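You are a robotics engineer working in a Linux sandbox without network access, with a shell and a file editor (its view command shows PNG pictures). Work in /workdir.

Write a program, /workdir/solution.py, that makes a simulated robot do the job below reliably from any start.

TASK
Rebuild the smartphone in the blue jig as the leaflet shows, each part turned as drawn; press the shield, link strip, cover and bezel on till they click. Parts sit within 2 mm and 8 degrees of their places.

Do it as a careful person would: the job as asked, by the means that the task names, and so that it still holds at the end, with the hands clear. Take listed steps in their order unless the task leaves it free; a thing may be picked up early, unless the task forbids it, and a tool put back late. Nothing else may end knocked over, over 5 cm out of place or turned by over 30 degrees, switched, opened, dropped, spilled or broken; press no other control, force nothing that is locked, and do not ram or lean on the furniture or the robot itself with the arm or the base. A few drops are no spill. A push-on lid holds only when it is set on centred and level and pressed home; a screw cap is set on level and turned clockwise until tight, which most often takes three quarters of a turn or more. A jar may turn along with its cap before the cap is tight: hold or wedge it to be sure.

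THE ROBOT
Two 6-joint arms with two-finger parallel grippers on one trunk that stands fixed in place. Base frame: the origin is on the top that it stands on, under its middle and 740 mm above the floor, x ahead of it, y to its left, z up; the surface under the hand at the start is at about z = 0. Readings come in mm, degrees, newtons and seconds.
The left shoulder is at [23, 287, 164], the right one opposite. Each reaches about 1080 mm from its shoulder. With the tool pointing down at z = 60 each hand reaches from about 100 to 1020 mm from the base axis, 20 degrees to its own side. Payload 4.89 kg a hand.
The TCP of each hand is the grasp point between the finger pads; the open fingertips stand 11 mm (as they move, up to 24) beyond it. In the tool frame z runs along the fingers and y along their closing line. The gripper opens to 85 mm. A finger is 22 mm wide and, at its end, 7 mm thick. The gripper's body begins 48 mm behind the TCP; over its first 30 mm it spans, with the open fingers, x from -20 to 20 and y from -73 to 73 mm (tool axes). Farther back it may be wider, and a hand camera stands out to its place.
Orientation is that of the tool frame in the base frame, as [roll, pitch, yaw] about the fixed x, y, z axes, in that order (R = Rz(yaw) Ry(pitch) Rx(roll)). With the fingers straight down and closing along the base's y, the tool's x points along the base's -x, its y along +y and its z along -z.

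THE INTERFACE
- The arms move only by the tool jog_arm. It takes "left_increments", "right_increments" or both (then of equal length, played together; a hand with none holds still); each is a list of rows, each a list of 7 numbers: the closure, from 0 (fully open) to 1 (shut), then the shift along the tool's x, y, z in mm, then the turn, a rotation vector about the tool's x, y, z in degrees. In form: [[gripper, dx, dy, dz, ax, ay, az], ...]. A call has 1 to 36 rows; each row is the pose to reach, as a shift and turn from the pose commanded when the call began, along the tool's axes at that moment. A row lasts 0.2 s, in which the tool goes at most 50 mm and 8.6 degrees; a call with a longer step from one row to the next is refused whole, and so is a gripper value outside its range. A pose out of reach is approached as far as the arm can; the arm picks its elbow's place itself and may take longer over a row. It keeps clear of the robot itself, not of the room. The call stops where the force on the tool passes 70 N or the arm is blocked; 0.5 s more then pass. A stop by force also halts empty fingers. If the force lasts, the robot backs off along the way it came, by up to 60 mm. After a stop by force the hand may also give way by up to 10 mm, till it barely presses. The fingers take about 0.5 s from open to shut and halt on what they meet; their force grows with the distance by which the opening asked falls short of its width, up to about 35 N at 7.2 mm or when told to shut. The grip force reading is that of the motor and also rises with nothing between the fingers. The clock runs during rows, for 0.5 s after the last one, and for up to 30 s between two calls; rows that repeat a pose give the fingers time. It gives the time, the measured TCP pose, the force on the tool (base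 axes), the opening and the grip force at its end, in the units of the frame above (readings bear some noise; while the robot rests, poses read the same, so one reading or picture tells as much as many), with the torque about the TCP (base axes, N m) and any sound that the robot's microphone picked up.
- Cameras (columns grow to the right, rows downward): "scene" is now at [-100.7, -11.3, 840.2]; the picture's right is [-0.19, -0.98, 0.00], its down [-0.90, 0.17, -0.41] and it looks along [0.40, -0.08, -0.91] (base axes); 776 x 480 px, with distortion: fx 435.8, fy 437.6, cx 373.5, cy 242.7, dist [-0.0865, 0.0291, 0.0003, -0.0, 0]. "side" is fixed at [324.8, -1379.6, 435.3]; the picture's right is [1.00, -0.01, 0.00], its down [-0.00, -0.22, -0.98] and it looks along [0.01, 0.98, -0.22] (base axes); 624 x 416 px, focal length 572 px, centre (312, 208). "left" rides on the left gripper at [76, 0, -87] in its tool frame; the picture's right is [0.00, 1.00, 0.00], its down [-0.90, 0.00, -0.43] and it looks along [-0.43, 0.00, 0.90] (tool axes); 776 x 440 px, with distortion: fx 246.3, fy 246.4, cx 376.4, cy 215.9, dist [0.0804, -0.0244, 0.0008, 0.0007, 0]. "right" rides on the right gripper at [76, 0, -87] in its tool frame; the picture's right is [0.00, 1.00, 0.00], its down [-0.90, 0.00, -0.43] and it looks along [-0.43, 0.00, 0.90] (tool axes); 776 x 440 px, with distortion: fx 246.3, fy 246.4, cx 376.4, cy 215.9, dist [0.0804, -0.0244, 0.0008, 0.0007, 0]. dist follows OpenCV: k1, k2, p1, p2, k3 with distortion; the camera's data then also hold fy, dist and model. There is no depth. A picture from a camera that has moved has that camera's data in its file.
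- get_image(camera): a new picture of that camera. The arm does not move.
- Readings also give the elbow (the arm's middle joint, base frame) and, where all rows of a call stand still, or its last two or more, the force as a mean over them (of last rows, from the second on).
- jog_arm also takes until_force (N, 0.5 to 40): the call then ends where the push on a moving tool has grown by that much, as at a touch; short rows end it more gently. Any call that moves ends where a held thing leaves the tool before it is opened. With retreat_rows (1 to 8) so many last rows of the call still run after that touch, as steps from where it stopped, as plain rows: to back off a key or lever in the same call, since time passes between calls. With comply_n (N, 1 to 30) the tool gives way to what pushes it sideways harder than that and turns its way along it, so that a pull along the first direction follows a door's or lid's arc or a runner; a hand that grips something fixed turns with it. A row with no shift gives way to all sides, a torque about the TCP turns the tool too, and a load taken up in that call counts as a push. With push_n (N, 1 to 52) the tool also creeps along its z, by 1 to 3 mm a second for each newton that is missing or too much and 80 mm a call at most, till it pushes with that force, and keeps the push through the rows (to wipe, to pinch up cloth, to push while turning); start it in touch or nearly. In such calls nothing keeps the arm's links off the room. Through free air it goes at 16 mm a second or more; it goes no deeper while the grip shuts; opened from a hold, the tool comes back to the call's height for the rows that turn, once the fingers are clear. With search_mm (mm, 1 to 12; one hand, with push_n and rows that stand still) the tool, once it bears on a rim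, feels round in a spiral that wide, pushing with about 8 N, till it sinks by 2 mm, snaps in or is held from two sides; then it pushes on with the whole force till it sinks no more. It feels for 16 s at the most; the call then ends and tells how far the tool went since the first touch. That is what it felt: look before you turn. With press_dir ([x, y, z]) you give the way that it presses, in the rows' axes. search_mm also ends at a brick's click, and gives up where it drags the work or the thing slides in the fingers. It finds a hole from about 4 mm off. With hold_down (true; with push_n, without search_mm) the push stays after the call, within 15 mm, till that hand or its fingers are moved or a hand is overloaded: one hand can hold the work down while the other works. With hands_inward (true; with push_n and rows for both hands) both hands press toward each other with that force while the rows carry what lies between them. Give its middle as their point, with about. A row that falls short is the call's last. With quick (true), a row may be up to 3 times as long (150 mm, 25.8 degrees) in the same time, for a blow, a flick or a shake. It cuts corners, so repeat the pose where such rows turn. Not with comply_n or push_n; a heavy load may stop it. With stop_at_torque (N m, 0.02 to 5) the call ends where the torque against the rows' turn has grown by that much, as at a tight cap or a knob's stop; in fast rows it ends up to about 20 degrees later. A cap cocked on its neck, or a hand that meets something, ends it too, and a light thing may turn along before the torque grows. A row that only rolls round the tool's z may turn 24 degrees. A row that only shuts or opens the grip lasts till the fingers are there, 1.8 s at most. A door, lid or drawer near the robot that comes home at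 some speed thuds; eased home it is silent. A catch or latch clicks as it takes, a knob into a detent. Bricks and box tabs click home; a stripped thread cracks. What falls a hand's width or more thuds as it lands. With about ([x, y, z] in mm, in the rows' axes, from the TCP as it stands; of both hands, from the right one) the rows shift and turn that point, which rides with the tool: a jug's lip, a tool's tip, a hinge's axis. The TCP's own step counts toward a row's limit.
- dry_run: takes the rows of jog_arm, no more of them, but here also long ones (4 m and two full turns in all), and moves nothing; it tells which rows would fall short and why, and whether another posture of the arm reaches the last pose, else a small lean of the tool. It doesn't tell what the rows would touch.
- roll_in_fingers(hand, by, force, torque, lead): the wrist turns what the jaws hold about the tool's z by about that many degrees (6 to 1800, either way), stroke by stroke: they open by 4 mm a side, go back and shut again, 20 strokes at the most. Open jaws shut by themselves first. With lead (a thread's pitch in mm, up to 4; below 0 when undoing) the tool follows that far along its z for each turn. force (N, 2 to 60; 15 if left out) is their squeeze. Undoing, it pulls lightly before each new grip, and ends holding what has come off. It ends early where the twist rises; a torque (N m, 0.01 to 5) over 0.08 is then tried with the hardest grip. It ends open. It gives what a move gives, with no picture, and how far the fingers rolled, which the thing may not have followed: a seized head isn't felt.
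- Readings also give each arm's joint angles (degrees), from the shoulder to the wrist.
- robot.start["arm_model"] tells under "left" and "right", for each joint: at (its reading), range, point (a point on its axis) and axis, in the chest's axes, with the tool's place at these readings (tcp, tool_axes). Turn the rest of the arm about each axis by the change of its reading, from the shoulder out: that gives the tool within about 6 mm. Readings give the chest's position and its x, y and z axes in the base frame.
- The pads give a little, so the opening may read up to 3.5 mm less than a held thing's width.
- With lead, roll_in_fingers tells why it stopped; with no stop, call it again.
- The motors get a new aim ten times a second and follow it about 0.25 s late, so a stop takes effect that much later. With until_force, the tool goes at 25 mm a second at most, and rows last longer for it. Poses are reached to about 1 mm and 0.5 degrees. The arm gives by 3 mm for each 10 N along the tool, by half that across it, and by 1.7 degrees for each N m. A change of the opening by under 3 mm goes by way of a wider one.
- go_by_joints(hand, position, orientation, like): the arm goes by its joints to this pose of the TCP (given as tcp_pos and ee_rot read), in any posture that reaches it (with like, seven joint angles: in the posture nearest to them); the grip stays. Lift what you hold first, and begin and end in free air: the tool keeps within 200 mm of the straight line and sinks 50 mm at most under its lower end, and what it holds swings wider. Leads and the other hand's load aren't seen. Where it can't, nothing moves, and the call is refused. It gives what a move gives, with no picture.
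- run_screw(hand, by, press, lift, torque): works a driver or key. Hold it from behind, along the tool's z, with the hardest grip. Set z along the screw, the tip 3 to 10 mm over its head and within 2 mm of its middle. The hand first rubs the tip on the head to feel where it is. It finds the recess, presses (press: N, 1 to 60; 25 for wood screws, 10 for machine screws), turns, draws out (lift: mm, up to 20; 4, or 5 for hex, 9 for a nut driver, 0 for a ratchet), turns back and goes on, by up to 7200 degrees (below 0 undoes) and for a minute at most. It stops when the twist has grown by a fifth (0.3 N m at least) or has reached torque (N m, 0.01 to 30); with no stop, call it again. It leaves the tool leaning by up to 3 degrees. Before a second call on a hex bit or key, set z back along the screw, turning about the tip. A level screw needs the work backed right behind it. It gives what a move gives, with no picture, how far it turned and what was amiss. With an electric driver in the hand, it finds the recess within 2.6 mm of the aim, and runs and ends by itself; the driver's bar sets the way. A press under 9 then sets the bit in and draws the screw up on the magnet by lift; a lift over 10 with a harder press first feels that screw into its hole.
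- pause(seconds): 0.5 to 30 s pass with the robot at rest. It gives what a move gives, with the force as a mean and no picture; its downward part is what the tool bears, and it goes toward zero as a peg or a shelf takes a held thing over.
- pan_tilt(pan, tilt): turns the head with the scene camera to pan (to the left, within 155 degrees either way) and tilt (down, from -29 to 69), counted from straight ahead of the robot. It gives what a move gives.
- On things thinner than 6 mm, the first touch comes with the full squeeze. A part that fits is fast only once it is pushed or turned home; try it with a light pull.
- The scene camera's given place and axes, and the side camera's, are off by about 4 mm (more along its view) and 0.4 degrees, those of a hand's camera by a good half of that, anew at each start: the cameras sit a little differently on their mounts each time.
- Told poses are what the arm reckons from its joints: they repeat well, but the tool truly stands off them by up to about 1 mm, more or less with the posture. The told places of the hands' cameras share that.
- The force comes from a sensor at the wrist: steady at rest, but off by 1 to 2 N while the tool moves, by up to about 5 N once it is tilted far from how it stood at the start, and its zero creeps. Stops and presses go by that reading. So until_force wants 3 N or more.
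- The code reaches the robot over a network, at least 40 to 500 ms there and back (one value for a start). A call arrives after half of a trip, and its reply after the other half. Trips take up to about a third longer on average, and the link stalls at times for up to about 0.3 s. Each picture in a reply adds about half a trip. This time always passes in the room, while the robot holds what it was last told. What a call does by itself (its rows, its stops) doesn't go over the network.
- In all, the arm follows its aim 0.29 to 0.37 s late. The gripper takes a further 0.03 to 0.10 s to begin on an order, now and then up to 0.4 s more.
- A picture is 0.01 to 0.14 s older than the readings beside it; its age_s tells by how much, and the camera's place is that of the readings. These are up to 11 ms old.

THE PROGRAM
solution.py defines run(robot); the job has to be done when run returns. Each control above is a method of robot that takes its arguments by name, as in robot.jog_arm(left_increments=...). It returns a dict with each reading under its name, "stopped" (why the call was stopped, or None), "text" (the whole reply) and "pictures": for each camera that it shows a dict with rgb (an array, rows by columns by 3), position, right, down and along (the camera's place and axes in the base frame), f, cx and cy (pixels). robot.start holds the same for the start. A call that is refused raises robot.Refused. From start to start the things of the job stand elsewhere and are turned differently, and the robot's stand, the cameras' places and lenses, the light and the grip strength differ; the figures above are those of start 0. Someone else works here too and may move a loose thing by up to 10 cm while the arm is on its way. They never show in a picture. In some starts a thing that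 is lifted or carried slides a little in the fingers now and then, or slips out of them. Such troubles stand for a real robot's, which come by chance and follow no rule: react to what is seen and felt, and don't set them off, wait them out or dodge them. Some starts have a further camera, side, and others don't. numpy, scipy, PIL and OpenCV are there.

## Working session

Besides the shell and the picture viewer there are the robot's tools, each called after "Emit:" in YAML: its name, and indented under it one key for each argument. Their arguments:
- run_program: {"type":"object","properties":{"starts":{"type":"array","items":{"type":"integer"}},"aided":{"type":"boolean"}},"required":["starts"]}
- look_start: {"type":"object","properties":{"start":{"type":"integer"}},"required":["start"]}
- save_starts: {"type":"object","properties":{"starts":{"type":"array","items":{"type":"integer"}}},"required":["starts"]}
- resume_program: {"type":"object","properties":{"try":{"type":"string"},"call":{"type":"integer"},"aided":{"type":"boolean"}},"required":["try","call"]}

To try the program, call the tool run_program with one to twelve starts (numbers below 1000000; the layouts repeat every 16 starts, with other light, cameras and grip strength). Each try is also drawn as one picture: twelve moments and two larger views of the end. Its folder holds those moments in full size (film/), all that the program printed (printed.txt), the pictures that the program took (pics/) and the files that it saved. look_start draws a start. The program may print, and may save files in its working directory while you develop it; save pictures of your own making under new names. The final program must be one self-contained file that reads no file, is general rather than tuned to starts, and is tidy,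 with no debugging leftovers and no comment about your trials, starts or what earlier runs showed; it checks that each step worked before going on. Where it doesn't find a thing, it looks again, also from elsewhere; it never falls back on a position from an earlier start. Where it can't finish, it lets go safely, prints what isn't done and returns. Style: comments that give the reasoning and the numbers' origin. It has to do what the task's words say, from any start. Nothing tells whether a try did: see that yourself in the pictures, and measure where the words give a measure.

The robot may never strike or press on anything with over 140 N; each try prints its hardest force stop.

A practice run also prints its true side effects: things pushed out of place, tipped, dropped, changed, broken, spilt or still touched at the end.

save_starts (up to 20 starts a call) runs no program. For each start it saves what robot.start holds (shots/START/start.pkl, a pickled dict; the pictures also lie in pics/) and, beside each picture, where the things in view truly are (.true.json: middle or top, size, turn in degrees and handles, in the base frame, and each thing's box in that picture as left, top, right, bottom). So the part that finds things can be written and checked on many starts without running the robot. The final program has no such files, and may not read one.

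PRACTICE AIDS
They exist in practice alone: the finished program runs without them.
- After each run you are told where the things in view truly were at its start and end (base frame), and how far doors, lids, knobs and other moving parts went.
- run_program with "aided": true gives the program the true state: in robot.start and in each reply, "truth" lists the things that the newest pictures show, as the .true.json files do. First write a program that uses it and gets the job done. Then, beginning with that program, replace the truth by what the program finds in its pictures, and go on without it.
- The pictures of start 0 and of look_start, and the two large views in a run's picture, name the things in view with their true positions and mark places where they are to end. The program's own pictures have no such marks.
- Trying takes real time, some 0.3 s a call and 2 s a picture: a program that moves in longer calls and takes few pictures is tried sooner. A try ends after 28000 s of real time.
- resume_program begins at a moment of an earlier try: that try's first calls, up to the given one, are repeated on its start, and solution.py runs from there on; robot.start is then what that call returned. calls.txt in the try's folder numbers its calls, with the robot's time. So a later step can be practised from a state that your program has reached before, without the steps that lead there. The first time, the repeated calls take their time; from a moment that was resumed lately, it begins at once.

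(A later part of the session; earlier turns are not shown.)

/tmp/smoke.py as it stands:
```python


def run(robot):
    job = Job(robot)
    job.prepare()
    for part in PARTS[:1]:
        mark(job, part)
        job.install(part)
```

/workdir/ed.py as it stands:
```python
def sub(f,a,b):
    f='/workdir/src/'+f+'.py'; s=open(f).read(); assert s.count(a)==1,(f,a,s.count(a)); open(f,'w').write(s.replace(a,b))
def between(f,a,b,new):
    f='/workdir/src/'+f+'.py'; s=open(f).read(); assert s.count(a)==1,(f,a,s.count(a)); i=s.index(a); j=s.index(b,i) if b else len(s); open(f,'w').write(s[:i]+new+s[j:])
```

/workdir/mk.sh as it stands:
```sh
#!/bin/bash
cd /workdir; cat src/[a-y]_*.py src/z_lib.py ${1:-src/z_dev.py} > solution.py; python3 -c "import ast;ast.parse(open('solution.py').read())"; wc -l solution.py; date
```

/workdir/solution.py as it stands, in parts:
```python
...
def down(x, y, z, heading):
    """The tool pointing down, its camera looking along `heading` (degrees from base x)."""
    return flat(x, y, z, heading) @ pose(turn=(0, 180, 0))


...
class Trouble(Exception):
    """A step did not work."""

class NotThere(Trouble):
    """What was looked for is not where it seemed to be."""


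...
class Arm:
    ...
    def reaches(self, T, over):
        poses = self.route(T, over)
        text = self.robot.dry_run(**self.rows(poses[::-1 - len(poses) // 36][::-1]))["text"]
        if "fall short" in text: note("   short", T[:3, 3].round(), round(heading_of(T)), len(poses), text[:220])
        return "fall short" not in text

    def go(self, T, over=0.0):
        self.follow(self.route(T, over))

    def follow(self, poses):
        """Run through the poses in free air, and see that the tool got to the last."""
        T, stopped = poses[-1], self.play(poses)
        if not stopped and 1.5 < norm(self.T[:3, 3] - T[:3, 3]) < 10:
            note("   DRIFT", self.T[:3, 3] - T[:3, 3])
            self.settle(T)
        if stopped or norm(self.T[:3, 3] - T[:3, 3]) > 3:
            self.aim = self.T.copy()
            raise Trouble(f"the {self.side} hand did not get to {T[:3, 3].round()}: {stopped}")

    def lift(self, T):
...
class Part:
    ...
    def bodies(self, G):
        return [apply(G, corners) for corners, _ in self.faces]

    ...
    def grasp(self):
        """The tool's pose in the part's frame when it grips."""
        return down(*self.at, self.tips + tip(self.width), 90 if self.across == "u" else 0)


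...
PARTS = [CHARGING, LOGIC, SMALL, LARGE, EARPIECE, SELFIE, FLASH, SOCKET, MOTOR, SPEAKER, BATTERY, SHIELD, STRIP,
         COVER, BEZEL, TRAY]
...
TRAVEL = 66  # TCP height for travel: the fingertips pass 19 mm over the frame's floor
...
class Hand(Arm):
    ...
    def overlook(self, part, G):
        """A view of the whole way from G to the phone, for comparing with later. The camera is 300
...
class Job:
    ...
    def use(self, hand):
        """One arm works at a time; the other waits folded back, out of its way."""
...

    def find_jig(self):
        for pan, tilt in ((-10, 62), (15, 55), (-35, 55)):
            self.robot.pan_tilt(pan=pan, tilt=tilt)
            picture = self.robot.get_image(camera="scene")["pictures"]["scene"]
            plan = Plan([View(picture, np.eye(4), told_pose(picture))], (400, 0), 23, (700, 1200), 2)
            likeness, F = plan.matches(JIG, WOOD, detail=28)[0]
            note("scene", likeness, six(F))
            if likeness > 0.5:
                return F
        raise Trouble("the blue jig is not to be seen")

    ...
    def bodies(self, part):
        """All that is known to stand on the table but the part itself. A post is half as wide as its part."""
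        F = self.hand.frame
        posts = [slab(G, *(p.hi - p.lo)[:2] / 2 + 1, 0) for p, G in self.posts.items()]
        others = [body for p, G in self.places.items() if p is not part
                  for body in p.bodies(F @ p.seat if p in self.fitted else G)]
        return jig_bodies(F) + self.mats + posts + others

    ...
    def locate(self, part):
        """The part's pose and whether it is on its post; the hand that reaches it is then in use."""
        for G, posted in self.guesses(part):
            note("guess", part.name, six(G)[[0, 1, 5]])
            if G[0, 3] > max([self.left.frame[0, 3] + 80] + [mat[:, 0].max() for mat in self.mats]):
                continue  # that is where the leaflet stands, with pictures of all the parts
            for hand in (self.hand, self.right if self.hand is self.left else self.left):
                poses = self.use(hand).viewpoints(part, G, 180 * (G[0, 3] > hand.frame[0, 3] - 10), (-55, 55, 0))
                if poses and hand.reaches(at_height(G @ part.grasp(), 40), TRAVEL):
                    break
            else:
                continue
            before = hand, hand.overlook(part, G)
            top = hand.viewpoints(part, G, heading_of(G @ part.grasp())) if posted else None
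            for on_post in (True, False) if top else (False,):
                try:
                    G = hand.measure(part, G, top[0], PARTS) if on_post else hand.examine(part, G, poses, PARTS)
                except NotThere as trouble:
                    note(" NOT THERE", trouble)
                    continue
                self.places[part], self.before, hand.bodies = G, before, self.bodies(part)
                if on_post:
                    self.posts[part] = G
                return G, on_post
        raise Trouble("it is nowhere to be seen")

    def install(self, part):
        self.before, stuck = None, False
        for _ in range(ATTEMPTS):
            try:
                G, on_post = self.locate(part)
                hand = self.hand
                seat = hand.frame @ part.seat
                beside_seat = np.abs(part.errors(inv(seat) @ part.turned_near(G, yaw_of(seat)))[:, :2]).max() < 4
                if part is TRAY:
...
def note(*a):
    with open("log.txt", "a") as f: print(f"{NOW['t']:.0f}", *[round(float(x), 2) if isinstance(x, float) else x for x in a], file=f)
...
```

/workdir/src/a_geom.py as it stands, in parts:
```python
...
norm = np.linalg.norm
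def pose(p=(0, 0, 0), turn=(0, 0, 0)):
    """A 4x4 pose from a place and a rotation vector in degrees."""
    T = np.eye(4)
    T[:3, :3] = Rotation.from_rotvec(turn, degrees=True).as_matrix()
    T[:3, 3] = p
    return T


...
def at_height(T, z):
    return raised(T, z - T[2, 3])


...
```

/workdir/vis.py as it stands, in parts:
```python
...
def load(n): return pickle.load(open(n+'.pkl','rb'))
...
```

Emit:
run_program:
  starts: [200]
  aided: true

```text
start 200: the program crashed; ended at 171 s after 83 calls; force stops 0; side effects: none; picture: runs/034_start200/film.png
truly, at the start (base frame, mm): large camera middle [326.0, 237.0, 16.0], turned -62.0 degrees; small camera middle [256.0, 207.0, 16.0], turned -67.0 degrees; selfie camera middle [287.0, 160.0, 15.0], turned -62.0 degrees; flash module middle [309.0, 108.0, 15.0], turned -71.0 degrees; earpiece middle [370.0, 134.0, 15.0], turned -66.0 degrees; loudspeaker middle [124.0, -286.0, 15.0], turned -65.0 degrees; headphone socket middle [123.0, -209.0, 15.0], turned -71.0 degrees; flat battery middle [227.0, -142.0, 15.0], turned -64.0 degrees; charging board middle [62.0, -240.0, 15.0], turned -67.0 degrees; logic board middle [348.0, 186.0, 15.0], turned -63.0 degrees; sim tray middle [186.0, 106.0, 14.0], turned -67.0 degrees; steel shield middle [252.0, 84.0, 14.0], turned -67.0 degrees; link strip middle [131.0, -151.0, 14.0], turned -68.0 degrees; back cover middle [230.0, -243.0, 15.0], turned -68.0 degrees; camera bezel middle [180.0, 175.0, 15.0], turned -67.0 degrees; yellow phone middle [459.0, 345.0, 31.0], turned -90.0 degrees
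truly, at the end (base frame, mm): large camera middle [326.0, 237.0, 16.0], turned -62.0 degrees; small camera middle [256.0, 207.0, 16.0], turned -67.0 degrees; selfie camera middle [287.0, 160.0, 15.0], turned -62.0 degrees; flash module middle [309.0, 108.0, 15.0], turned -71.0 degrees; earpiece middle [370.0, 134.0, 15.0], turned -66.0 degrees; loudspeaker middle [124.0, -286.0, 15.0], turned -65.0 degrees; headphone socket middle [123.0, -209.0, 15.0], turned -71.0 degrees; flat battery middle [227.0, -142.0, 15.0], turned -64.0 degrees; charging board middle [62.0, -240.0, 15.0], turned -67.0 degrees; logic board middle [348.0, 186.0, 15.0], turned -63.0 degrees; sim tray middle [186.0, 106.0, 14.0], turned -67.0 degrees; steel shield middle [252.0, 84.0, 14.0], turned -67.0 degrees; link strip middle [131.0, -151.0, 14.0], turned -68.0 degrees; back cover middle [230.0, -243.0, 15.0], turned -68.0 degrees; camera bezel middle [180.0, 175.0, 15.0], turned -67.0 degrees; silicone pad middle [258.0, -525.0, 16.0], turned 0.0 degrees
Traceback (most recent call last):
  File "solution.py", line 1337, in run
    job.install(part)
    ~~~~~~~~~~~^^^^^^
  File "solution.py", line 1239, in install
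    G, on_post = self.locate(part)
                 ~~~~~~~~~~~^^^^^^
  File "solution.py", line 1216, in locate
    poses = self.use(hand).viewpoints(part, G, 180 * (G[0, 3] > hand.frame[0, 3] - 10), (-55, 55, 0))
            ^^^^^^^^^^^^^^^^^^^^^^^^^
AttributeError: 'Hand' object has no attribute 'viewpoints'
```

```bash
cd /workdir && grep -v stock runs/034_start200/log.txt | cut -c1-200 | sed -n '9,40p'
```

```text
171 mat [268.65 152.62 113.33] 169.35 248.71
171 mat [ 160.31 -215.63  112.46] 189.81 249.11
171 ===== charging board cpu 17.93
171 guess charging board [  62.7  -239.31  -67.54]
```

```bash
cd /workdir && python3 - <<'E'
from ed import *
sub('d_arm','class NotThere(Trouble):','class OutOfReach(Trouble):\n    """The arm fell short of a pose."""\n\n\nclass NotThere(Trouble):')
sub('d_arm','''        if stopped or norm(self.T[:3, 3] - T[:3, 3]) > 3:
            self.aim = self.T.copy()
            raise Trouble(f"the {self.side} hand did not get to {T[:3, 3].round()}: {stopped}")
''','''        if stopped:
            raise Trouble(f"the {self.side} hand was stopped: {stopped}")
        if norm(self.T[:3, 3] - T[:3, 3]) > 3:
            self.aim = self.T.copy()
            raise OutOfReach(f"the {self.side} hand did not get to {T[:3, 3].round()}")
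''')
between('h_job','            for hand in (self.hand, self.right if','    def install(','''            hands = (self.hand, self.right if self.hand is self.left else self.left)
            if not any(self.use(hand).reaches(at_height(G @ part.grasp(), 40), TRAVEL) for hand in hands):
                continue
            hand = self.hand
            before = hand, hand.overlook(part, G)
            for on_post in (True, False) if posted else (False,):
                try:
                    G = (hand.measure if on_post else hand.examine)(part, G, PARTS)
                except NotThere as trouble:
                    note(" NOT THERE", trouble)
                    continue
                self.places[part], self.before, hand.bodies = G, before, self.bodies(part)
                if on_post:
                    self.posts[part] = G
                return G, on_post
        raise Trouble("it is nowhere to be seen")

''')
sub('d_arm','text[:220])','text[text.find("(row"):][:70])')
E
head -4 src/a_geom.py; grep -n viewpoints src/*; ./mk.sh /tmp/smoke.py; python3 -m pyflakes solution.py 2>&1 | head
```

```text
from contextlib import suppress
from copy import copy

import cv2
1340 solution.py
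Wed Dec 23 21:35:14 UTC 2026
python3.13: No module named pyflakes
```

Emit:
run_program:
  starts: [200]
  aided: true

```text
start 200: the program ran to its end; ended at 376 s after 223 calls; force stops 0; side effects: none; picture: runs/035_start200/film.png
truly, at the start (base frame, mm): large camera middle [326.0, 237.0, 16.0], turned -62.0 degrees; small camera middle [256.0, 207.0, 16.0], turned -67.0 degrees; selfie camera middle [287.0, 160.0, 15.0], turned -62.0 degrees; flash module middle [309.0, 108.0, 15.0], turned -71.0 degrees; earpiece middle [370.0, 134.0, 15.0], turned -66.0 degrees; loudspeaker middle [124.0, -286.0, 15.0], turned -65.0 degrees; headphone socket middle [123.0, -209.0, 15.0], turned -71.0 degrees; flat battery middle [227.0, -142.0, 15.0], turned -64.0 degrees; charging board middle [62.0, -240.0, 15.0], turned -67.0 degrees; logic board middle [348.0, 186.0, 15.0], turned -63.0 degrees; sim tray middle [186.0, 106.0, 14.0], turned -67.0 degrees; steel shield middle [252.0, 84.0, 14.0], turned -67.0 degrees; link strip middle [131.0, -151.0, 14.0], turned -68.0 degrees; back cover middle [230.0, -243.0, 15.0], turned -68.0 degrees; camera bezel middle [180.0, 175.0, 15.0], turned -67.0 degrees; yellow phone middle [459.0, 345.0, 31.0], turned -90.0 degrees
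truly, at the end (base frame, mm): large camera middle [326.0, 237.0, 16.0], turned -62.0 degrees; small camera middle [256.0, 207.0, 16.0], turned -67.0 degrees; selfie camera middle [287.0, 160.0, 15.0], turned -62.0 degrees; flash module middle [309.0, 108.0, 15.0], turned -71.0 degrees; earpiece middle [370.0, 134.0, 15.0], turned -66.0 degrees; loudspeaker middle [124.0, -286.0, 15.0], turned -65.0 degrees; headphone socket middle [123.0, -209.0, 15.0], turned -71.0 degrees; flat battery middle [227.0, -142.0, 15.0], turned -64.0 degrees; charging board middle [220.0, -37.0, 25.0], turned -89.0 degrees; logic board middle [348.0, 186.0, 15.0], turned -63.0 degrees; sim tray middle [186.0, 106.0, 14.0], turned -67.0 degrees; steel shield middle [252.0, 84.0, 14.0], turned -67.0 degrees; link strip middle [131.0, -151.0, 14.0], turned -68.0 degrees; back cover middle [230.0, -243.0, 15.0], turned -68.0 degrees; camera bezel middle [180.0, 175.0, 15.0], turned -67.0 degrees; smartphone frame middle [277.0, -30.0, 23.0], turned -90.0 degrees
```

```bash
cd /workdir && grep -v stock runs/035_start200/log.txt | cut -c1-200 | sed -n '11,40p'
```

```text
172 ===== charging board cpu 19.4
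172 guess charging board [  64.42 -238.97  -67.62]
172    short [  64. -239.   40.] -68 10 (row 3: the arm would meet the other arm; short by 38.0 mm and 3.0 deg
199    DRIFT [-2.2   2.86 -1.1 ]
200    short [  64. -239.   40.] -68 19 (row 14: the arm would meet the robot's body; short by 18.0 mm and 5.0
200 guess charging board [ 129.26 -288.25  -67.62]
200    short [ 129. -288.   40.] -68 19 (row 13: the arm would meet the robot's body; short by 8.0 mm and 2.0 
226    short [ 152. -343.   77.] -68 12 (row 8: the arm would meet the other arm; short by 17.0 mm and 5.0 deg
229  spot 0.48 [ 129.12 -280.67   17.2     0.  ]
229  NOT THERE it is not to be seen there
232    DRIFT [-0.4   1.95  0.34]
232    REFUSED it found no way there; nothing moved
237  truly ([62.0, -240.0, 15.0], -67.0, 'tilt', 0)
237  spot 0.49 [ 129.38 -288.12   28.9   -44.08]
237  NOT THERE it is not to be seen there
237 guess charging board [194.46 179.88 -66.57]
250  spot 0.38 [186.61 169.83  17.2   22.04]
250  NOT THERE it is not to be seen there
258  truly ([62.0, -240.0, 15.0], -67.0, 'tilt', 0)
258  spot 0.41 [185.76 170.08  22.9   22.04]
258  NOT THERE it is not to be seen there
258 guess charging board [191.87 100.78 -66.57]
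270  spot 0.3 [ 190.63  120.48   17.2  -110.2 ]
270  NOT THERE it is not to be seen there
279  truly ([62.0, -240.0, 15.0], -67.0, 'tilt', 0)
279  spot 0.48 [ 240.49   81.06   22.9  -102.86]
279  NOT THERE it is not to be seen there
307 guess charging board [186.18 168.84  21.18]
322  truly ([62.0, -240.0, 15.0], -67.0, 'tilt', 0)
322  spot 0.41 [185.21 170.06  22.9   29.39]
```

```bash
cd /workdir && grep -v stock runs/035_start200/log.txt | cut -c1-200 | sed -n '41,70p'; python3 - <<'E'
import pickle
s=pickle.load(open('shots/0/start.pkl','rb'))
for side in ('left','right'):
    m=s['arm_model'][side]
    print(side); [print(k,m[k]) for k in m]
E
```

```text
322  NOT THERE it is not to be seen there
322 guess charging board [  64.93 -239.    -52.94]
331    short [ 124. -294.   77.] 0 9 (row 6: the arm would meet the robot's body; short by 15.0 mm and 0.0 
331    short [  10. -180.   77.] 90 37 (row 17: joint 6 at its end (1 is at the shoulder); short by 3.0 mm an
331    short [  65. -298.   77.] -90 15 (row 12: the arm would meet the other arm; short by 14.0 mm and 5.0 de
331    short [   5. -294.   77.] -180 26 (row 20: the arm would meet the other arm; short by 4.0 mm and 2.0 deg
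337  truly ([62.0, -240.0, 15.0], -67.0, 'tilt', 0)
337  spot 0.79 [  61.75 -239.98   19.9   -66.12]
337 charging board found at [  61.97 -240.56   12.95    0.27   -3.51  -66.13] tilt 3.33
337  way (90, 0) [-0.  0. -1.] False 40.5
354  grip 40.7 40.5 [0.1 1.  1. ] off [ 0.51 -0.58 -1.46]
358  in hand [ 0.1  -0.84] [ 0.02 -0.2 ] 40.7 ([220.0, -37.0, 37.0], -90.0, 'tilt', 2) [220.14 -36.83  34.33 -89.8 ]
364  release at [ 0.11 -0.18  6.4   0.7   1.8   0.23] [-0.1  0.9  1.2]
376  lies [-0.05  0.01 -0.09  1.96 -0.18  1.36] rise [-0.37  0.04 -0.22  0.18] ([220.0, -37.0, 25.0], -89.0, 'tilt', 0)
left
at [15.44, 6.12, 0.0, 88.52, 94.66, 89.98, 15.48]
range [[-170.0, 170.0], [-95.0, 112.0], [0.0, 0.0], [2.0, 164.0], [-66.0, 273.0], [-170.0, 170.0], [-175.0, 175.0]]
point [[60.0, 420.0, 0.0], [23.3, 287.0, 0.0], [23.3, 287.0, 0.0], [101.8, 401.2, 422.6], [478.4, 297.2, 390.9], [444.6, 174.8, 390.9], [541.1, 148.1, 291.0]]
axis [[0.0, 0.0, -1.0], [0.2662, 0.9639, 0.0], [0.0, 0.0, 0.0], [0.2662, 0.9639, 0.0], [-0.2662, -0.9639, 0.0], [0.9639, -0.2662, 0.0004], [-0.0003, 0.0004, 1.0]]
slides [False, False, False, False, False, False, False]
tcp [541.1, 148.1, 148.9]
tool_axes [[-1.0, -0.0008, -0.0003], [-0.0008, 1.0, -0.0004], [0.0003, -0.0004, -1.0]]
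right
at [-15.33, 12.86, 0.0, 85.84, 98.75, 89.98, -15.27]
range [[-170.0, 170.0], [-95.0, 112.0], [0.0, 0.0], [2.0, 164.0], [-66.0, 273.0], [-170.0, 170.0], [-175.0, 175.0]]
point [[60.0, -420.0, 0.0], [96.5, -286.9, 0.0], [96.5, -286.9, 0.0], [153.1, -438.3, 414.4], [526.8, -540.7, 355.0], [560.4, -418.2, 355.0], [656.9, -444.6, 255.1]]
axis [[0.0, 0.0, 1.0], [0.2643, 0.9644, 0.0], [0.0, 0.0, 0.0], [0.2643, 0.9644, 0.0], [-0.2643, -0.9644, 0.0], [-0.9644, 0.2643, -0.0008], [0.0008, 0.0002, -1.0]]
slides [False, False, False, False, False, False, False]
tcp [657.0, -444.6, 113.1]
tool_axes [[-1.0, 0.0011, -0.0008], [0.0011, 1.0, 0.0002], [0.0008, 0.0002, -1.0]]
```

```bash
cd /workdir && python3 - <<'E'
from ed import *
sub('h_job','''            hands = (self.hand, self.right if self.hand is self.left else self.left)
            if not any(self.use(hand).reaches(at_height(G @ part.grasp(), 40), TRAVEL) for hand in hands):
                continue
            hand = self.hand
''','''            hand = self.hand_for(at_height(G @ part.grasp(), 40))
            if not hand:
                continue
''')
sub('h_job','''    def find_jig(self):''','''    def hand_for(self, T):
        """Take into use a hand that reaches T, if one does. It starts from over the jig: from
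        elsewhere the way may pass too near the other arm."""
        for hand in (self.hand, self.right if self.hand is self.left else self.left):
            if norm((self.use(hand).aim - hand.frame)[:3, 3]) > 150:
                hand.go(hand.frame @ down(0, 0, 100, 90), TRAVEL)
            if hand.reaches(T, TRAVEL):
                return hand
        return None

    def find_jig(self):''')
E
./mk.sh && tail -22 solution.py | head -3
```

```text
1363 solution.py
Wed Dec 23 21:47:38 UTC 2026


def run(robot):
```

Emit:
run_program:
  starts: [208,212,213,214,215,216,217,221]
  aided: true

```text
start 208: the program ran to its end; ended at 898 s after 565 calls; force stops 0; side effects: none; picture: runs/036_start208/film.png
truly, at the start (base frame, mm): large camera middle [285.0, 204.0, 16.0], turned -56.0 degrees; small camera middle [219.0, 166.0, 16.0], turned -60.0 degrees; selfie camera middle [255.0, 123.0, 15.0], turned -56.0 degrees; flash module middle [283.0, 74.0, 15.0], turned -65.0 degrees; earpiece middle [341.0, 106.0, 15.0], turned -59.0 degrees; loudspeaker middle [231.0, -353.0, 15.0], turned -82.0 degrees; headphone socket middle [252.0, -278.0, 15.0], turned -88.0 degrees; flat battery middle [372.0, -245.0, 15.0], turned -81.0 degrees; charging board middle [185.0, -291.0, 15.0], turned -84.0 degrees; logic board middle [313.0, 155.0, 15.0], turned -56.0 degrees; sim tray middle [161.0, 58.0, 14.0], turned -60.0 degrees; steel shield middle [229.0, 43.0, 14.0], turned -60.0 degrees; link strip middle [277.0, -226.0, 14.0], turned -85.0 degrees; back cover middle [345.0, -342.0, 15.0], turned -85.0 degrees; camera bezel middle [148.0, 126.0, 15.0], turned -60.0 degrees; smartphone leaflet middle [589.0, -69.0, 133.0], turned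 -100.0 degrees
truly, at the end (base frame, mm): large camera middle [382.0, -61.0, 26.0], turned -90.0 degrees; small camera middle [366.0, -61.0, 26.0], turned -90.0 degrees; selfie camera middle [384.0, -76.0, 25.0], turned -90.0 degrees; flash module middle [371.0, -76.0, 25.0], turned -90.0 degrees; earpiece middle [385.0, -96.0, 25.0], turned -90.0 degrees; loudspeaker middle [284.0, -81.0, 25.0], turned -90.0 degrees; headphone socket middle [270.0, -59.0, 25.0], turned -90.0 degrees; flat battery middle [316.0, -75.0, 25.0], turned -90.0 degrees; charging board middle [270.0, -87.0, 25.0], turned -90.0 degrees; logic board middle [359.0, -90.0, 25.0], turned -90.0 degrees; sim tray middle [349.0, -60.0, 24.0], turned -90.0 degrees; steel shield middle [352.0, -85.0, 27.0], turned -90.0 degrees; link strip middle [311.0, -102.0, 28.0], turned -90.0 degrees; back cover middle [327.0, -80.0, 28.0], turned -90.0 degrees; camera bezel middle [375.0, -68.0, 31.0], turned -90.0 degrees; parts rest middle [236.0, 112.0, 7.0], turned -60.0 degrees

start 212: the program ran to its end; ended at 982 s after 613 calls; force stops 0; side effects: none; picture: runs/036_start212/film.png
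truly, at the start (base frame, mm): large camera middle [277.0, 226.0, 16.0], turned -83.0 degrees; small camera middle [201.0, 223.0, 16.0], turned -87.0 degrees; selfie camera middle [214.0, 167.0, 15.0], turned -83.0 degrees; flash module middle [216.0, 111.0, 15.0], turned -92.0 degrees; earpiece middle [282.0, 114.0, 15.0], turned -87.0 degrees; loudspeaker middle [214.0, -308.0, 15.0], turned -75.0 degrees; flat battery middle [342.0, -185.0, 15.0], turned -75.0 degrees; charging board middle [162.0, -251.0, 15.0], turned -78.0 degrees; logic board middle [280.0, 170.0, 15.0], turned -84.0 degrees; sim tray middle [100.0, 153.0, 14.0], turned -88.0 degrees; steel shield middle [154.0, 109.0, 14.0], turned -88.0 degrees; link strip middle [246.0, -177.0, 14.0], turned -78.0 degrees; back cover middle [326.0, -285.0, 15.0], turned -78.0 degrees; camera bezel middle [119.0, 219.0, 15.0], turned -88.0 degrees; smartphone leaflet middle [530.0, -102.0, 133.0], turned -88.0 degrees; yellow phone middle [459.0, 345.0, 31.0], turned -90.0 degrees
truly, at the end (base frame, mm): large camera middle [333.0, -11.0, 26.0], turned -90.0 degrees; small camera middle [317.0, -11.0, 26.0], turned -90.0 degrees; selfie camera middle [335.0, -26.0, 25.0], turned -90.0 degrees; flash module middle [321.0, -26.0, 25.0], turned -90.0 degrees; earpiece middle [335.0, -45.0, 25.0], turned -90.0 degrees; loudspeaker middle [234.0, -31.0, 25.0], turned -90.0 degrees; flat battery middle [266.0, -25.0, 25.0], turned -90.0 degrees; charging board middle [221.0, -37.0, 25.0], turned -90.0 degrees; logic board middle [309.0, -40.0, 25.0], turned -90.0 degrees; sim tray middle [299.0, -10.0, 24.0], turned -90.0 degrees; steel shield middle [302.0, -35.0, 27.0], turned -90.0 degrees; link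 strip middle [258.0, -52.0, 27.0], turned -90.0 degrees; back cover middle [277.0, -30.0, 28.0], turned -90.0 degrees; camera bezel middle [325.0, -18.0, 31.0], turned -90.0 degrees; smartphone frame middle [277.0, -30.0, 23.0], turned -90.0 degrees; smartphone leaflet middle [530.0, -102.0, 133.0], turned -88.0 degrees
logic board: nothing was felt where it should lie
logic board: it is not in the fingers

start 213: the program ran to its end; ended at 1048 s after 591 calls; force stops 0; side effects: none; picture: runs/036_start213/film.png
truly, at the start (base frame, mm): large camera middle [389.0, 172.0, 16.0], turned -84.0 degrees; small camera middle [313.0, 169.0, 16.0], turned -88.0 degrees; selfie camera middle [325.0, 114.0, 15.0], turned -83.0 degrees; flash module middle [327.0, 58.0, 15.0], turned -92.0 degrees; earpiece middle [393.0, 60.0, 15.0], turned -87.0 degrees; loudspeaker middle [230.0, -308.0, 15.0], turned -68.0 degrees; headphone socket middle [233.0, -231.0, 15.0], turned -75.0 degrees; flat battery middle [341.0, -171.0, 15.0], turned -68.0 degrees; charging board middle [171.0, -259.0, 15.0], turned -71.0 degrees; logic board middle [391.0, 116.0, 15.0], turned -84.0 degrees; sim tray middle [212.0, 101.0, 14.0], turned -88.0 degrees; steel shield middle [265.0, 56.0, 14.0], turned -88.0 degrees; link strip middle [245.0, -174.0, 14.0], turned -71.0 degrees; back cover middle [338.0, -272.0, 15.0], turned -71.0 degrees; camera bezel middle [231.0, 167.0, 15.0], turned -88.0 degrees; silicone pad middle [412.0, -525.0, 16.0], turned 0.0 degrees
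truly, at the end (base frame, mm): large camera middle [331.0, -10.0, 26.0], turned -90.0 degrees; small camera middle [316.0, -11.0, 26.0], turned -90.0 degrees; selfie camera middle [334.0, -26.0, 25.0], turned -90.0 degrees; flash module middle [321.0, -26.0, 25.0], turned -87.0 degrees; earpiece middle [335.0, -44.0, 25.0], turned -90.0 degrees; loudspeaker middle [233.0, -31.0, 25.0], turned -90.0 degrees; flat battery middle [265.0, -24.0, 25.0], turned -90.0 degrees; charging board middle [220.0, -37.0, 25.0], turned -90.0 degrees; logic board middle [308.0, -39.0, 25.0], turned -90.0 degrees; sim tray middle [197.0, 100.0, 6.0], turned -90.0 degrees; steel shield middle [301.0, -34.0, 27.0], turned -89.0 degrees; link strip middle [258.0, -51.0, 27.0], turned -89.0 degrees; back cover middle [277.0, -30.0, 28.0], turned -90.0 degrees; camera bezel middle [324.0, -17.0, 31.0], turned -90.0 degrees; smartphone frame middle [277.0, -30.0, 23.0], turned -90.0 degrees; parts rest middle [303.0, 113.0, 7.0], turned -88.0 degrees
SIM tray: the left hand was stopped: stopped in row 7 (left hand): the held thing left the tool; the commanded pose is now the measured one
SIM tray: it is not in the fingers
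FAILED SIM tray

start 214: the program ran to its end; ended at 933 s after 587 calls; force stops 0; side effects: none; picture: runs/036_start214/film.png
truly, at the start (base frame, mm): large camera middle [432.0, 161.0, 16.0], turned -85.0 degrees; small camera middle [356.0, 160.0, 16.0], turned -90.0 degrees; selfie camera middle [366.0, 104.0, 15.0], turned -85.0 degrees; flash module middle [366.0, 48.0, 15.0], turned -94.0 degrees; earpiece middle [432.0, 49.0, 15.0], turned -89.0 degrees; loudspeaker middle [220.0, -322.0, 15.0], turned -103.0 degrees; headphone socket middle [267.0, -261.0, 15.0], turned -109.0 degrees; flat battery middle [390.0, -273.0, 15.0], turned -102.0 degrees; charging board middle [200.0, -248.0, 15.0], turned -106.0 degrees; logic board middle [432.0, 105.0, 15.0], turned -86.0 degrees; sim tray middle [252.0, 95.0, 14.0], turned -90.0 degrees; steel shield middle [304.0, 48.0, 14.0], turned -90.0 degrees; link strip middle [310.0, -221.0, 14.0], turned -106.0 degrees; back cover middle [330.0, -354.0, 15.0], turned -106.0 degrees; camera bezel middle [274.0, 160.0, 15.0], turned -90.0 degrees; smartphone leaflet middle [620.0, -20.0, 133.0], turned -88.0 degrees
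truly, at the end (base frame, mm): large camera middle [383.0, -61.0, 26.0], turned -89.0 degrees; small camera middle [366.0, -61.0, 26.0], turned -90.0 degrees; selfie camera middle [384.0, -76.0, 25.0], turned -91.0 degrees; flash module middle [372.0, -76.0, 25.0], turned -89.0 degrees; earpiece middle [385.0, -95.0, 25.0], turned -90.0 degrees; loudspeaker middle [285.0, -81.0, 25.0], turned -90.0 degrees; headphone socket middle [271.0, -59.0, 25.0], turned -90.0 degrees; flat battery middle [316.0, -75.0, 25.0], turned -90.0 degrees; charging board middle [270.0, -86.0, 25.0], turned -89.0 degrees; logic board middle [359.0, -90.0, 25.0], turned -90.0 degrees; sim tray middle [349.0, -59.0, 24.0], turned -90.0 degrees; steel shield middle [352.0, -85.0, 27.0], turned -90.0 degrees; link strip middle [309.0, -102.0, 27.0], turned -90.0 degrees; back cover middle [327.0, -80.0, 28.0], turned -90.0 degrees; camera bezel middle [375.0, -67.0, 31.0], turned -90.0 degrees; parts rest middle [344.0, 104.0, 7.0], turned -90.0 degrees

start 215: the program ran to its end; ended at 1052 s after 727 calls; force stops 0; side effects: none; picture: runs/036_start215/film.png
truly, at the start (base frame, mm): large camera middle [293.0, 185.0, 16.0], turned -60.0 degrees; small camera middle [225.0, 152.0, 16.0], turned -64.0 degrees; selfie camera middle [258.0, 106.0, 15.0], turned -60.0 degrees; flash module middle [282.0, 56.0, 15.0], turned -69.0 degrees; earpiece middle [342.0, 84.0, 15.0], turned -63.0 degrees; loudspeaker middle [277.0, -353.0, 15.0], turned -59.0 degrees; headphone socket middle [268.0, -276.0, 15.0], turned -66.0 degrees; flat battery middle [366.0, -200.0, 15.0], turned -59.0 degrees; charging board middle [211.0, -313.0, 15.0], turned -62.0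 degrees; logic board middle [317.0, 135.0, 15.0], turned -60.0 degrees; sim tray middle [159.0, 49.0, 14.0], turned -64.0 degrees; steel shield middle [226.0, 29.0, 14.0], turned -64.0 degrees; link strip middle [272.0, -218.0, 14.0], turned -62.0 degrees; back cover middle [378.0, -300.0, 15.0], turned -62.0 degrees; camera bezel middle [151.0, 117.0, 15.0], turned -64.0 degrees; yellow phone middle [509.0, 295.0, 31.0], turned -90.0 degrees
truly, at the end (base frame, mm): large camera middle [382.0, -61.0, 26.0], turned -90.0 degrees; small camera middle [367.0, -61.0, 26.0], turned -90.0 degrees; selfie camera middle [384.0, -76.0, 25.0], turned -89.0 degrees; flash module middle [372.0, -76.0, 25.0], turned -89.0 degrees; earpiece middle [385.0, -95.0, 25.0], turned -90.0 degrees; loudspeaker middle [285.0, -81.0, 25.0], turned -90.0 degrees; headphone socket middle [271.0, -59.0, 25.0], turned -90.0 degrees; flat battery middle [316.0, -75.0, 25.0], turned -90.0 degrees; charging board middle [271.0, -87.0, 25.0], turned -90.0 degrees; logic board middle [359.0, -90.0, 25.0], turned -90.0 degrees; sim tray middle [349.0, -59.0, 24.0], turned -90.0 degrees; steel shield middle [352.0, -85.0, 27.0], turned -90.0 degrees; link strip middle [309.0, -102.0, 27.0], turned -90.0 degrees; back cover middle [327.0, -80.0, 28.0], turned -90.0 degrees; camera bezel middle [375.0, -68.0, 31.0], turned -90.0 degrees; parts rest middle [238.0, 97.0, 7.0], turned -64.0 degrees
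headphone socket: nothing was felt where it should lie
headphone socket: it is not in the fingers
SIM tray: it does not go into its slot

start 216: the program ran to its end; ended at 994 s after 632 calls; force stops 0; side effects: none; picture: runs/036_start216/film.png
truly, at the start (base frame, mm): large camera middle [326.0, 237.0, 16.0], turned -62.0 degrees; small camera middle [256.0, 207.0, 16.0], turned -67.0 degrees; selfie camera middle [287.0, 160.0, 15.0], turned -62.0 degrees; flash module middle [309.0, 108.0, 15.0], turned -71.0 degrees; earpiece middle [370.0, 134.0, 15.0], turned -66.0 degrees; loudspeaker middle [124.0, -286.0, 15.0], turned -65.0 degrees; headphone socket middle [123.0, -209.0, 15.0], turned -71.0 degrees; flat battery middle [227.0, -142.0, 15.0], turned -64.0 degrees; charging board middle [62.0, -240.0, 15.0], turned -67.0 degrees; logic board middle [348.0, 186.0, 15.0], turned -63.0 degrees; sim tray middle [186.0, 106.0, 14.0], turned -67.0 degrees; steel shield middle [252.0, 84.0, 14.0], turned -67.0 degrees; link strip middle [131.0, -151.0, 14.0], turned -68.0 degrees; back cover middle [230.0, -243.0, 15.0], turned -68.0 degrees; camera bezel middle [180.0, 175.0, 15.0], turned -67.0 degrees; smartphone leaflet middle [567.0, -29.0, 133.0], turned -87.0 degrees
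truly, at the end (base frame, mm): large camera middle [332.0, -11.0, 26.0], turned -90.0 degrees; small camera middle [316.0, -11.0, 26.0], turned -90.0 degrees; selfie camera middle [334.0, -26.0, 25.0], turned -91.0 degrees; flash module middle [321.0, -26.0, 25.0], turned -90.0 degrees; earpiece middle [334.0, -45.0, 25.0], turned -90.0 degrees; loudspeaker middle [234.0, -31.0, 25.0], turned -90.0 degrees; headphone socket middle [221.0, -9.0, 25.0], turned -90.0 degrees; flat battery middle [265.0, -25.0, 25.0], turned -90.0 degrees; charging board middle [220.0, -37.0, 25.0], turned -89.0 degrees; logic board middle [308.0, -40.0, 25.0], turned -90.0 degrees; sim tray middle [299.0, -10.0, 24.0], turned -90.0 degrees; steel shield middle [302.0, -35.0, 27.0], turned -90.0 degrees; link strip middle [258.0, -52.0, 27.0], turned -89.0 degrees; back cover middle [277.0, -30.0, 28.0], turned -90.0 degrees; camera bezel middle [324.0, -18.0, 31.0], turned -90.0 degrees; smartphone frame middle [277.0, -30.0, 23.0], turned -90.0 degrees
earpiece: nothing was felt where it should lie
earpiece: it is not in the fingers

start 217: the program ran to its end; ended at 983 s after 564 calls; force stops 0; side effects: none; picture: runs/036_start217/film.png
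truly, at the start (base frame, mm): large camera middle [391.0, 175.0, 16.0], turned -87.0 degrees; small camera middle [315.0, 176.0, 16.0], turned -91.0 degrees; selfie camera middle [324.0, 120.0, 15.0], turned -86.0 degrees; flash module middle [322.0, 64.0, 15.0], turned -95.0 degrees; earpiece middle [388.0, 63.0, 15.0], turned -90.0 degrees; loudspeaker middle [93.0, -248.0, 15.0], turned -102.0 degrees; headphone socket middle [138.0, -186.0, 15.0], turned -108.0 degrees; flat battery middle [262.0, -195.0, 15.0], turned -101.0 degrees; charging board middle [71.0, -174.0, 15.0], turned -104.0 degrees; logic board middle [390.0, 119.0, 15.0], turned -87.0 degrees; sim tray middle [209.0, 113.0, 14.0], turned -91.0 degrees; steel shield middle [261.0, 65.0, 14.0], turned -91.0 degrees; link strip middle [180.0, -145.0, 14.0], turned -105.0 degrees; back cover middle [203.0, -277.0, 15.0], turned -105.0 degrees; camera bezel middle [233.0, 178.0, 15.0], turned -91.0 degrees; smartphone leaflet middle [565.0, -55.0, 133.0], turned -92.0 degrees
truly, at the end (base frame, mm): large camera middle [332.0, -11.0, 26.0], turned -90.0 degrees; small camera middle [316.0, -11.0, 26.0], turned -90.0 degrees; selfie camera middle [334.0, -26.0, 25.0], turned -90.0 degrees; flash module middle [322.0, -26.0, 25.0], turned -90.0 degrees; earpiece middle [335.0, -46.0, 25.0], turned -90.0 degrees; loudspeaker middle [234.0, -31.0, 25.0], turned -90.0 degrees; headphone socket middle [221.0, -9.0, 25.0], turned -90.0 degrees; flat battery middle [266.0, -25.0, 25.0], turned -90.0 degrees; charging board middle [221.0, -37.0, 25.0], turned -90.0 degrees; logic board middle [309.0, -40.0, 25.0], turned -90.0 degrees; sim tray middle [299.0, -10.0, 24.0], turned -90.0 degrees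; steel shield middle [302.0, -35.0, 27.0], turned -90.0 degrees; link strip middle [259.0, -52.0, 27.0], turned -90.0 degrees; back cover middle [277.0, -30.0, 28.0], turned -90.0 degrees; camera bezel middle [325.0, -17.0, 31.0], turned -90.0 degrees; smartphone frame middle [277.0, -30.0, 23.0], turned -90.0 degrees

start 221: the program ran to its end; ended at 1102 s after 618 calls; force stops 0; side effects: none; picture: runs/036_start221/film.png
truly, at the start (base frame, mm): large camera middle [335.0, 176.0, 16.0], turned -78.0 degrees; small camera middle [260.0, 165.0, 16.0], turned -82.0 degrees; selfie camera middle [277.0, 111.0, 15.0], turned -78.0 degrees; flash module middle [285.0, 56.0, 15.0], turned -87.0 degrees; earpiece middle [350.0, 65.0, 15.0], turned -81.0 degrees; vibration motor middle [291.0, -204.0, 15.0], turned -93.0 degrees; loudspeaker middle [207.0, -274.0, 15.0], turned -88.0 degrees; headphone socket middle [237.0, -203.0, 15.0], turned -95.0 degrees; flat battery middle [359.0, -184.0, 15.0], turned -88.0 degrees; charging board middle [168.0, -207.0, 15.0], turned -91.0 degrees; logic board middle [343.0, 120.0, 15.0], turned -78.0 degrees; sim tray middle [165.0, 87.0, 14.0], turned -82.0 degrees; steel shield middle [223.0, 47.0, 14.0], turned -82.0 degrees; link strip middle [268.0, -154.0, 14.0], turned -91.0 degrees; back cover middle [321.0, -277.0, 15.0], turned -91.0 degrees; camera bezel middle [179.0, 154.0, 15.0], turned -82.0 degrees
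truly, at the end (base frame, mm): large camera middle [382.0, -61.0, 26.0], turned -90.0 degrees; earpiece middle [385.0, -95.0, 25.0], turned -90.0 degrees; vibration motor middle [284.0, -59.0, 25.0], turned -92.0 degrees; loudspeaker middle [284.0, -82.0, 25.0], turned -90.0 degrees; headphone socket middle [271.0, -59.0, 25.0], turned -90.0 degrees; flat battery middle [316.0, -75.0, 25.0], turned -90.0 degrees; charging board middle [271.0, -87.0, 25.0], turned -90.0 degrees; logic board middle [359.0, -90.0, 25.0], turned -90.0 degrees; sim tray middle [349.0, -60.0, 24.0], turned -90.0 degrees; steel shield middle [353.0, -85.0, 27.0], turned -90.0 degrees; link strip middle [308.0, -102.0, 27.0], turned -91.0 degrees; back cover middle [327.0, -80.0, 28.0], turned -90.0 degrees; camera bezel middle [374.0, -67.0, 31.0], turned -90.0 degrees; parts rest middle [255.0, 108.0, 7.0], turned -82.0 degrees; smartphone frame middle [327.0, -80.0, 23.0], turned -90.0 degrees
```

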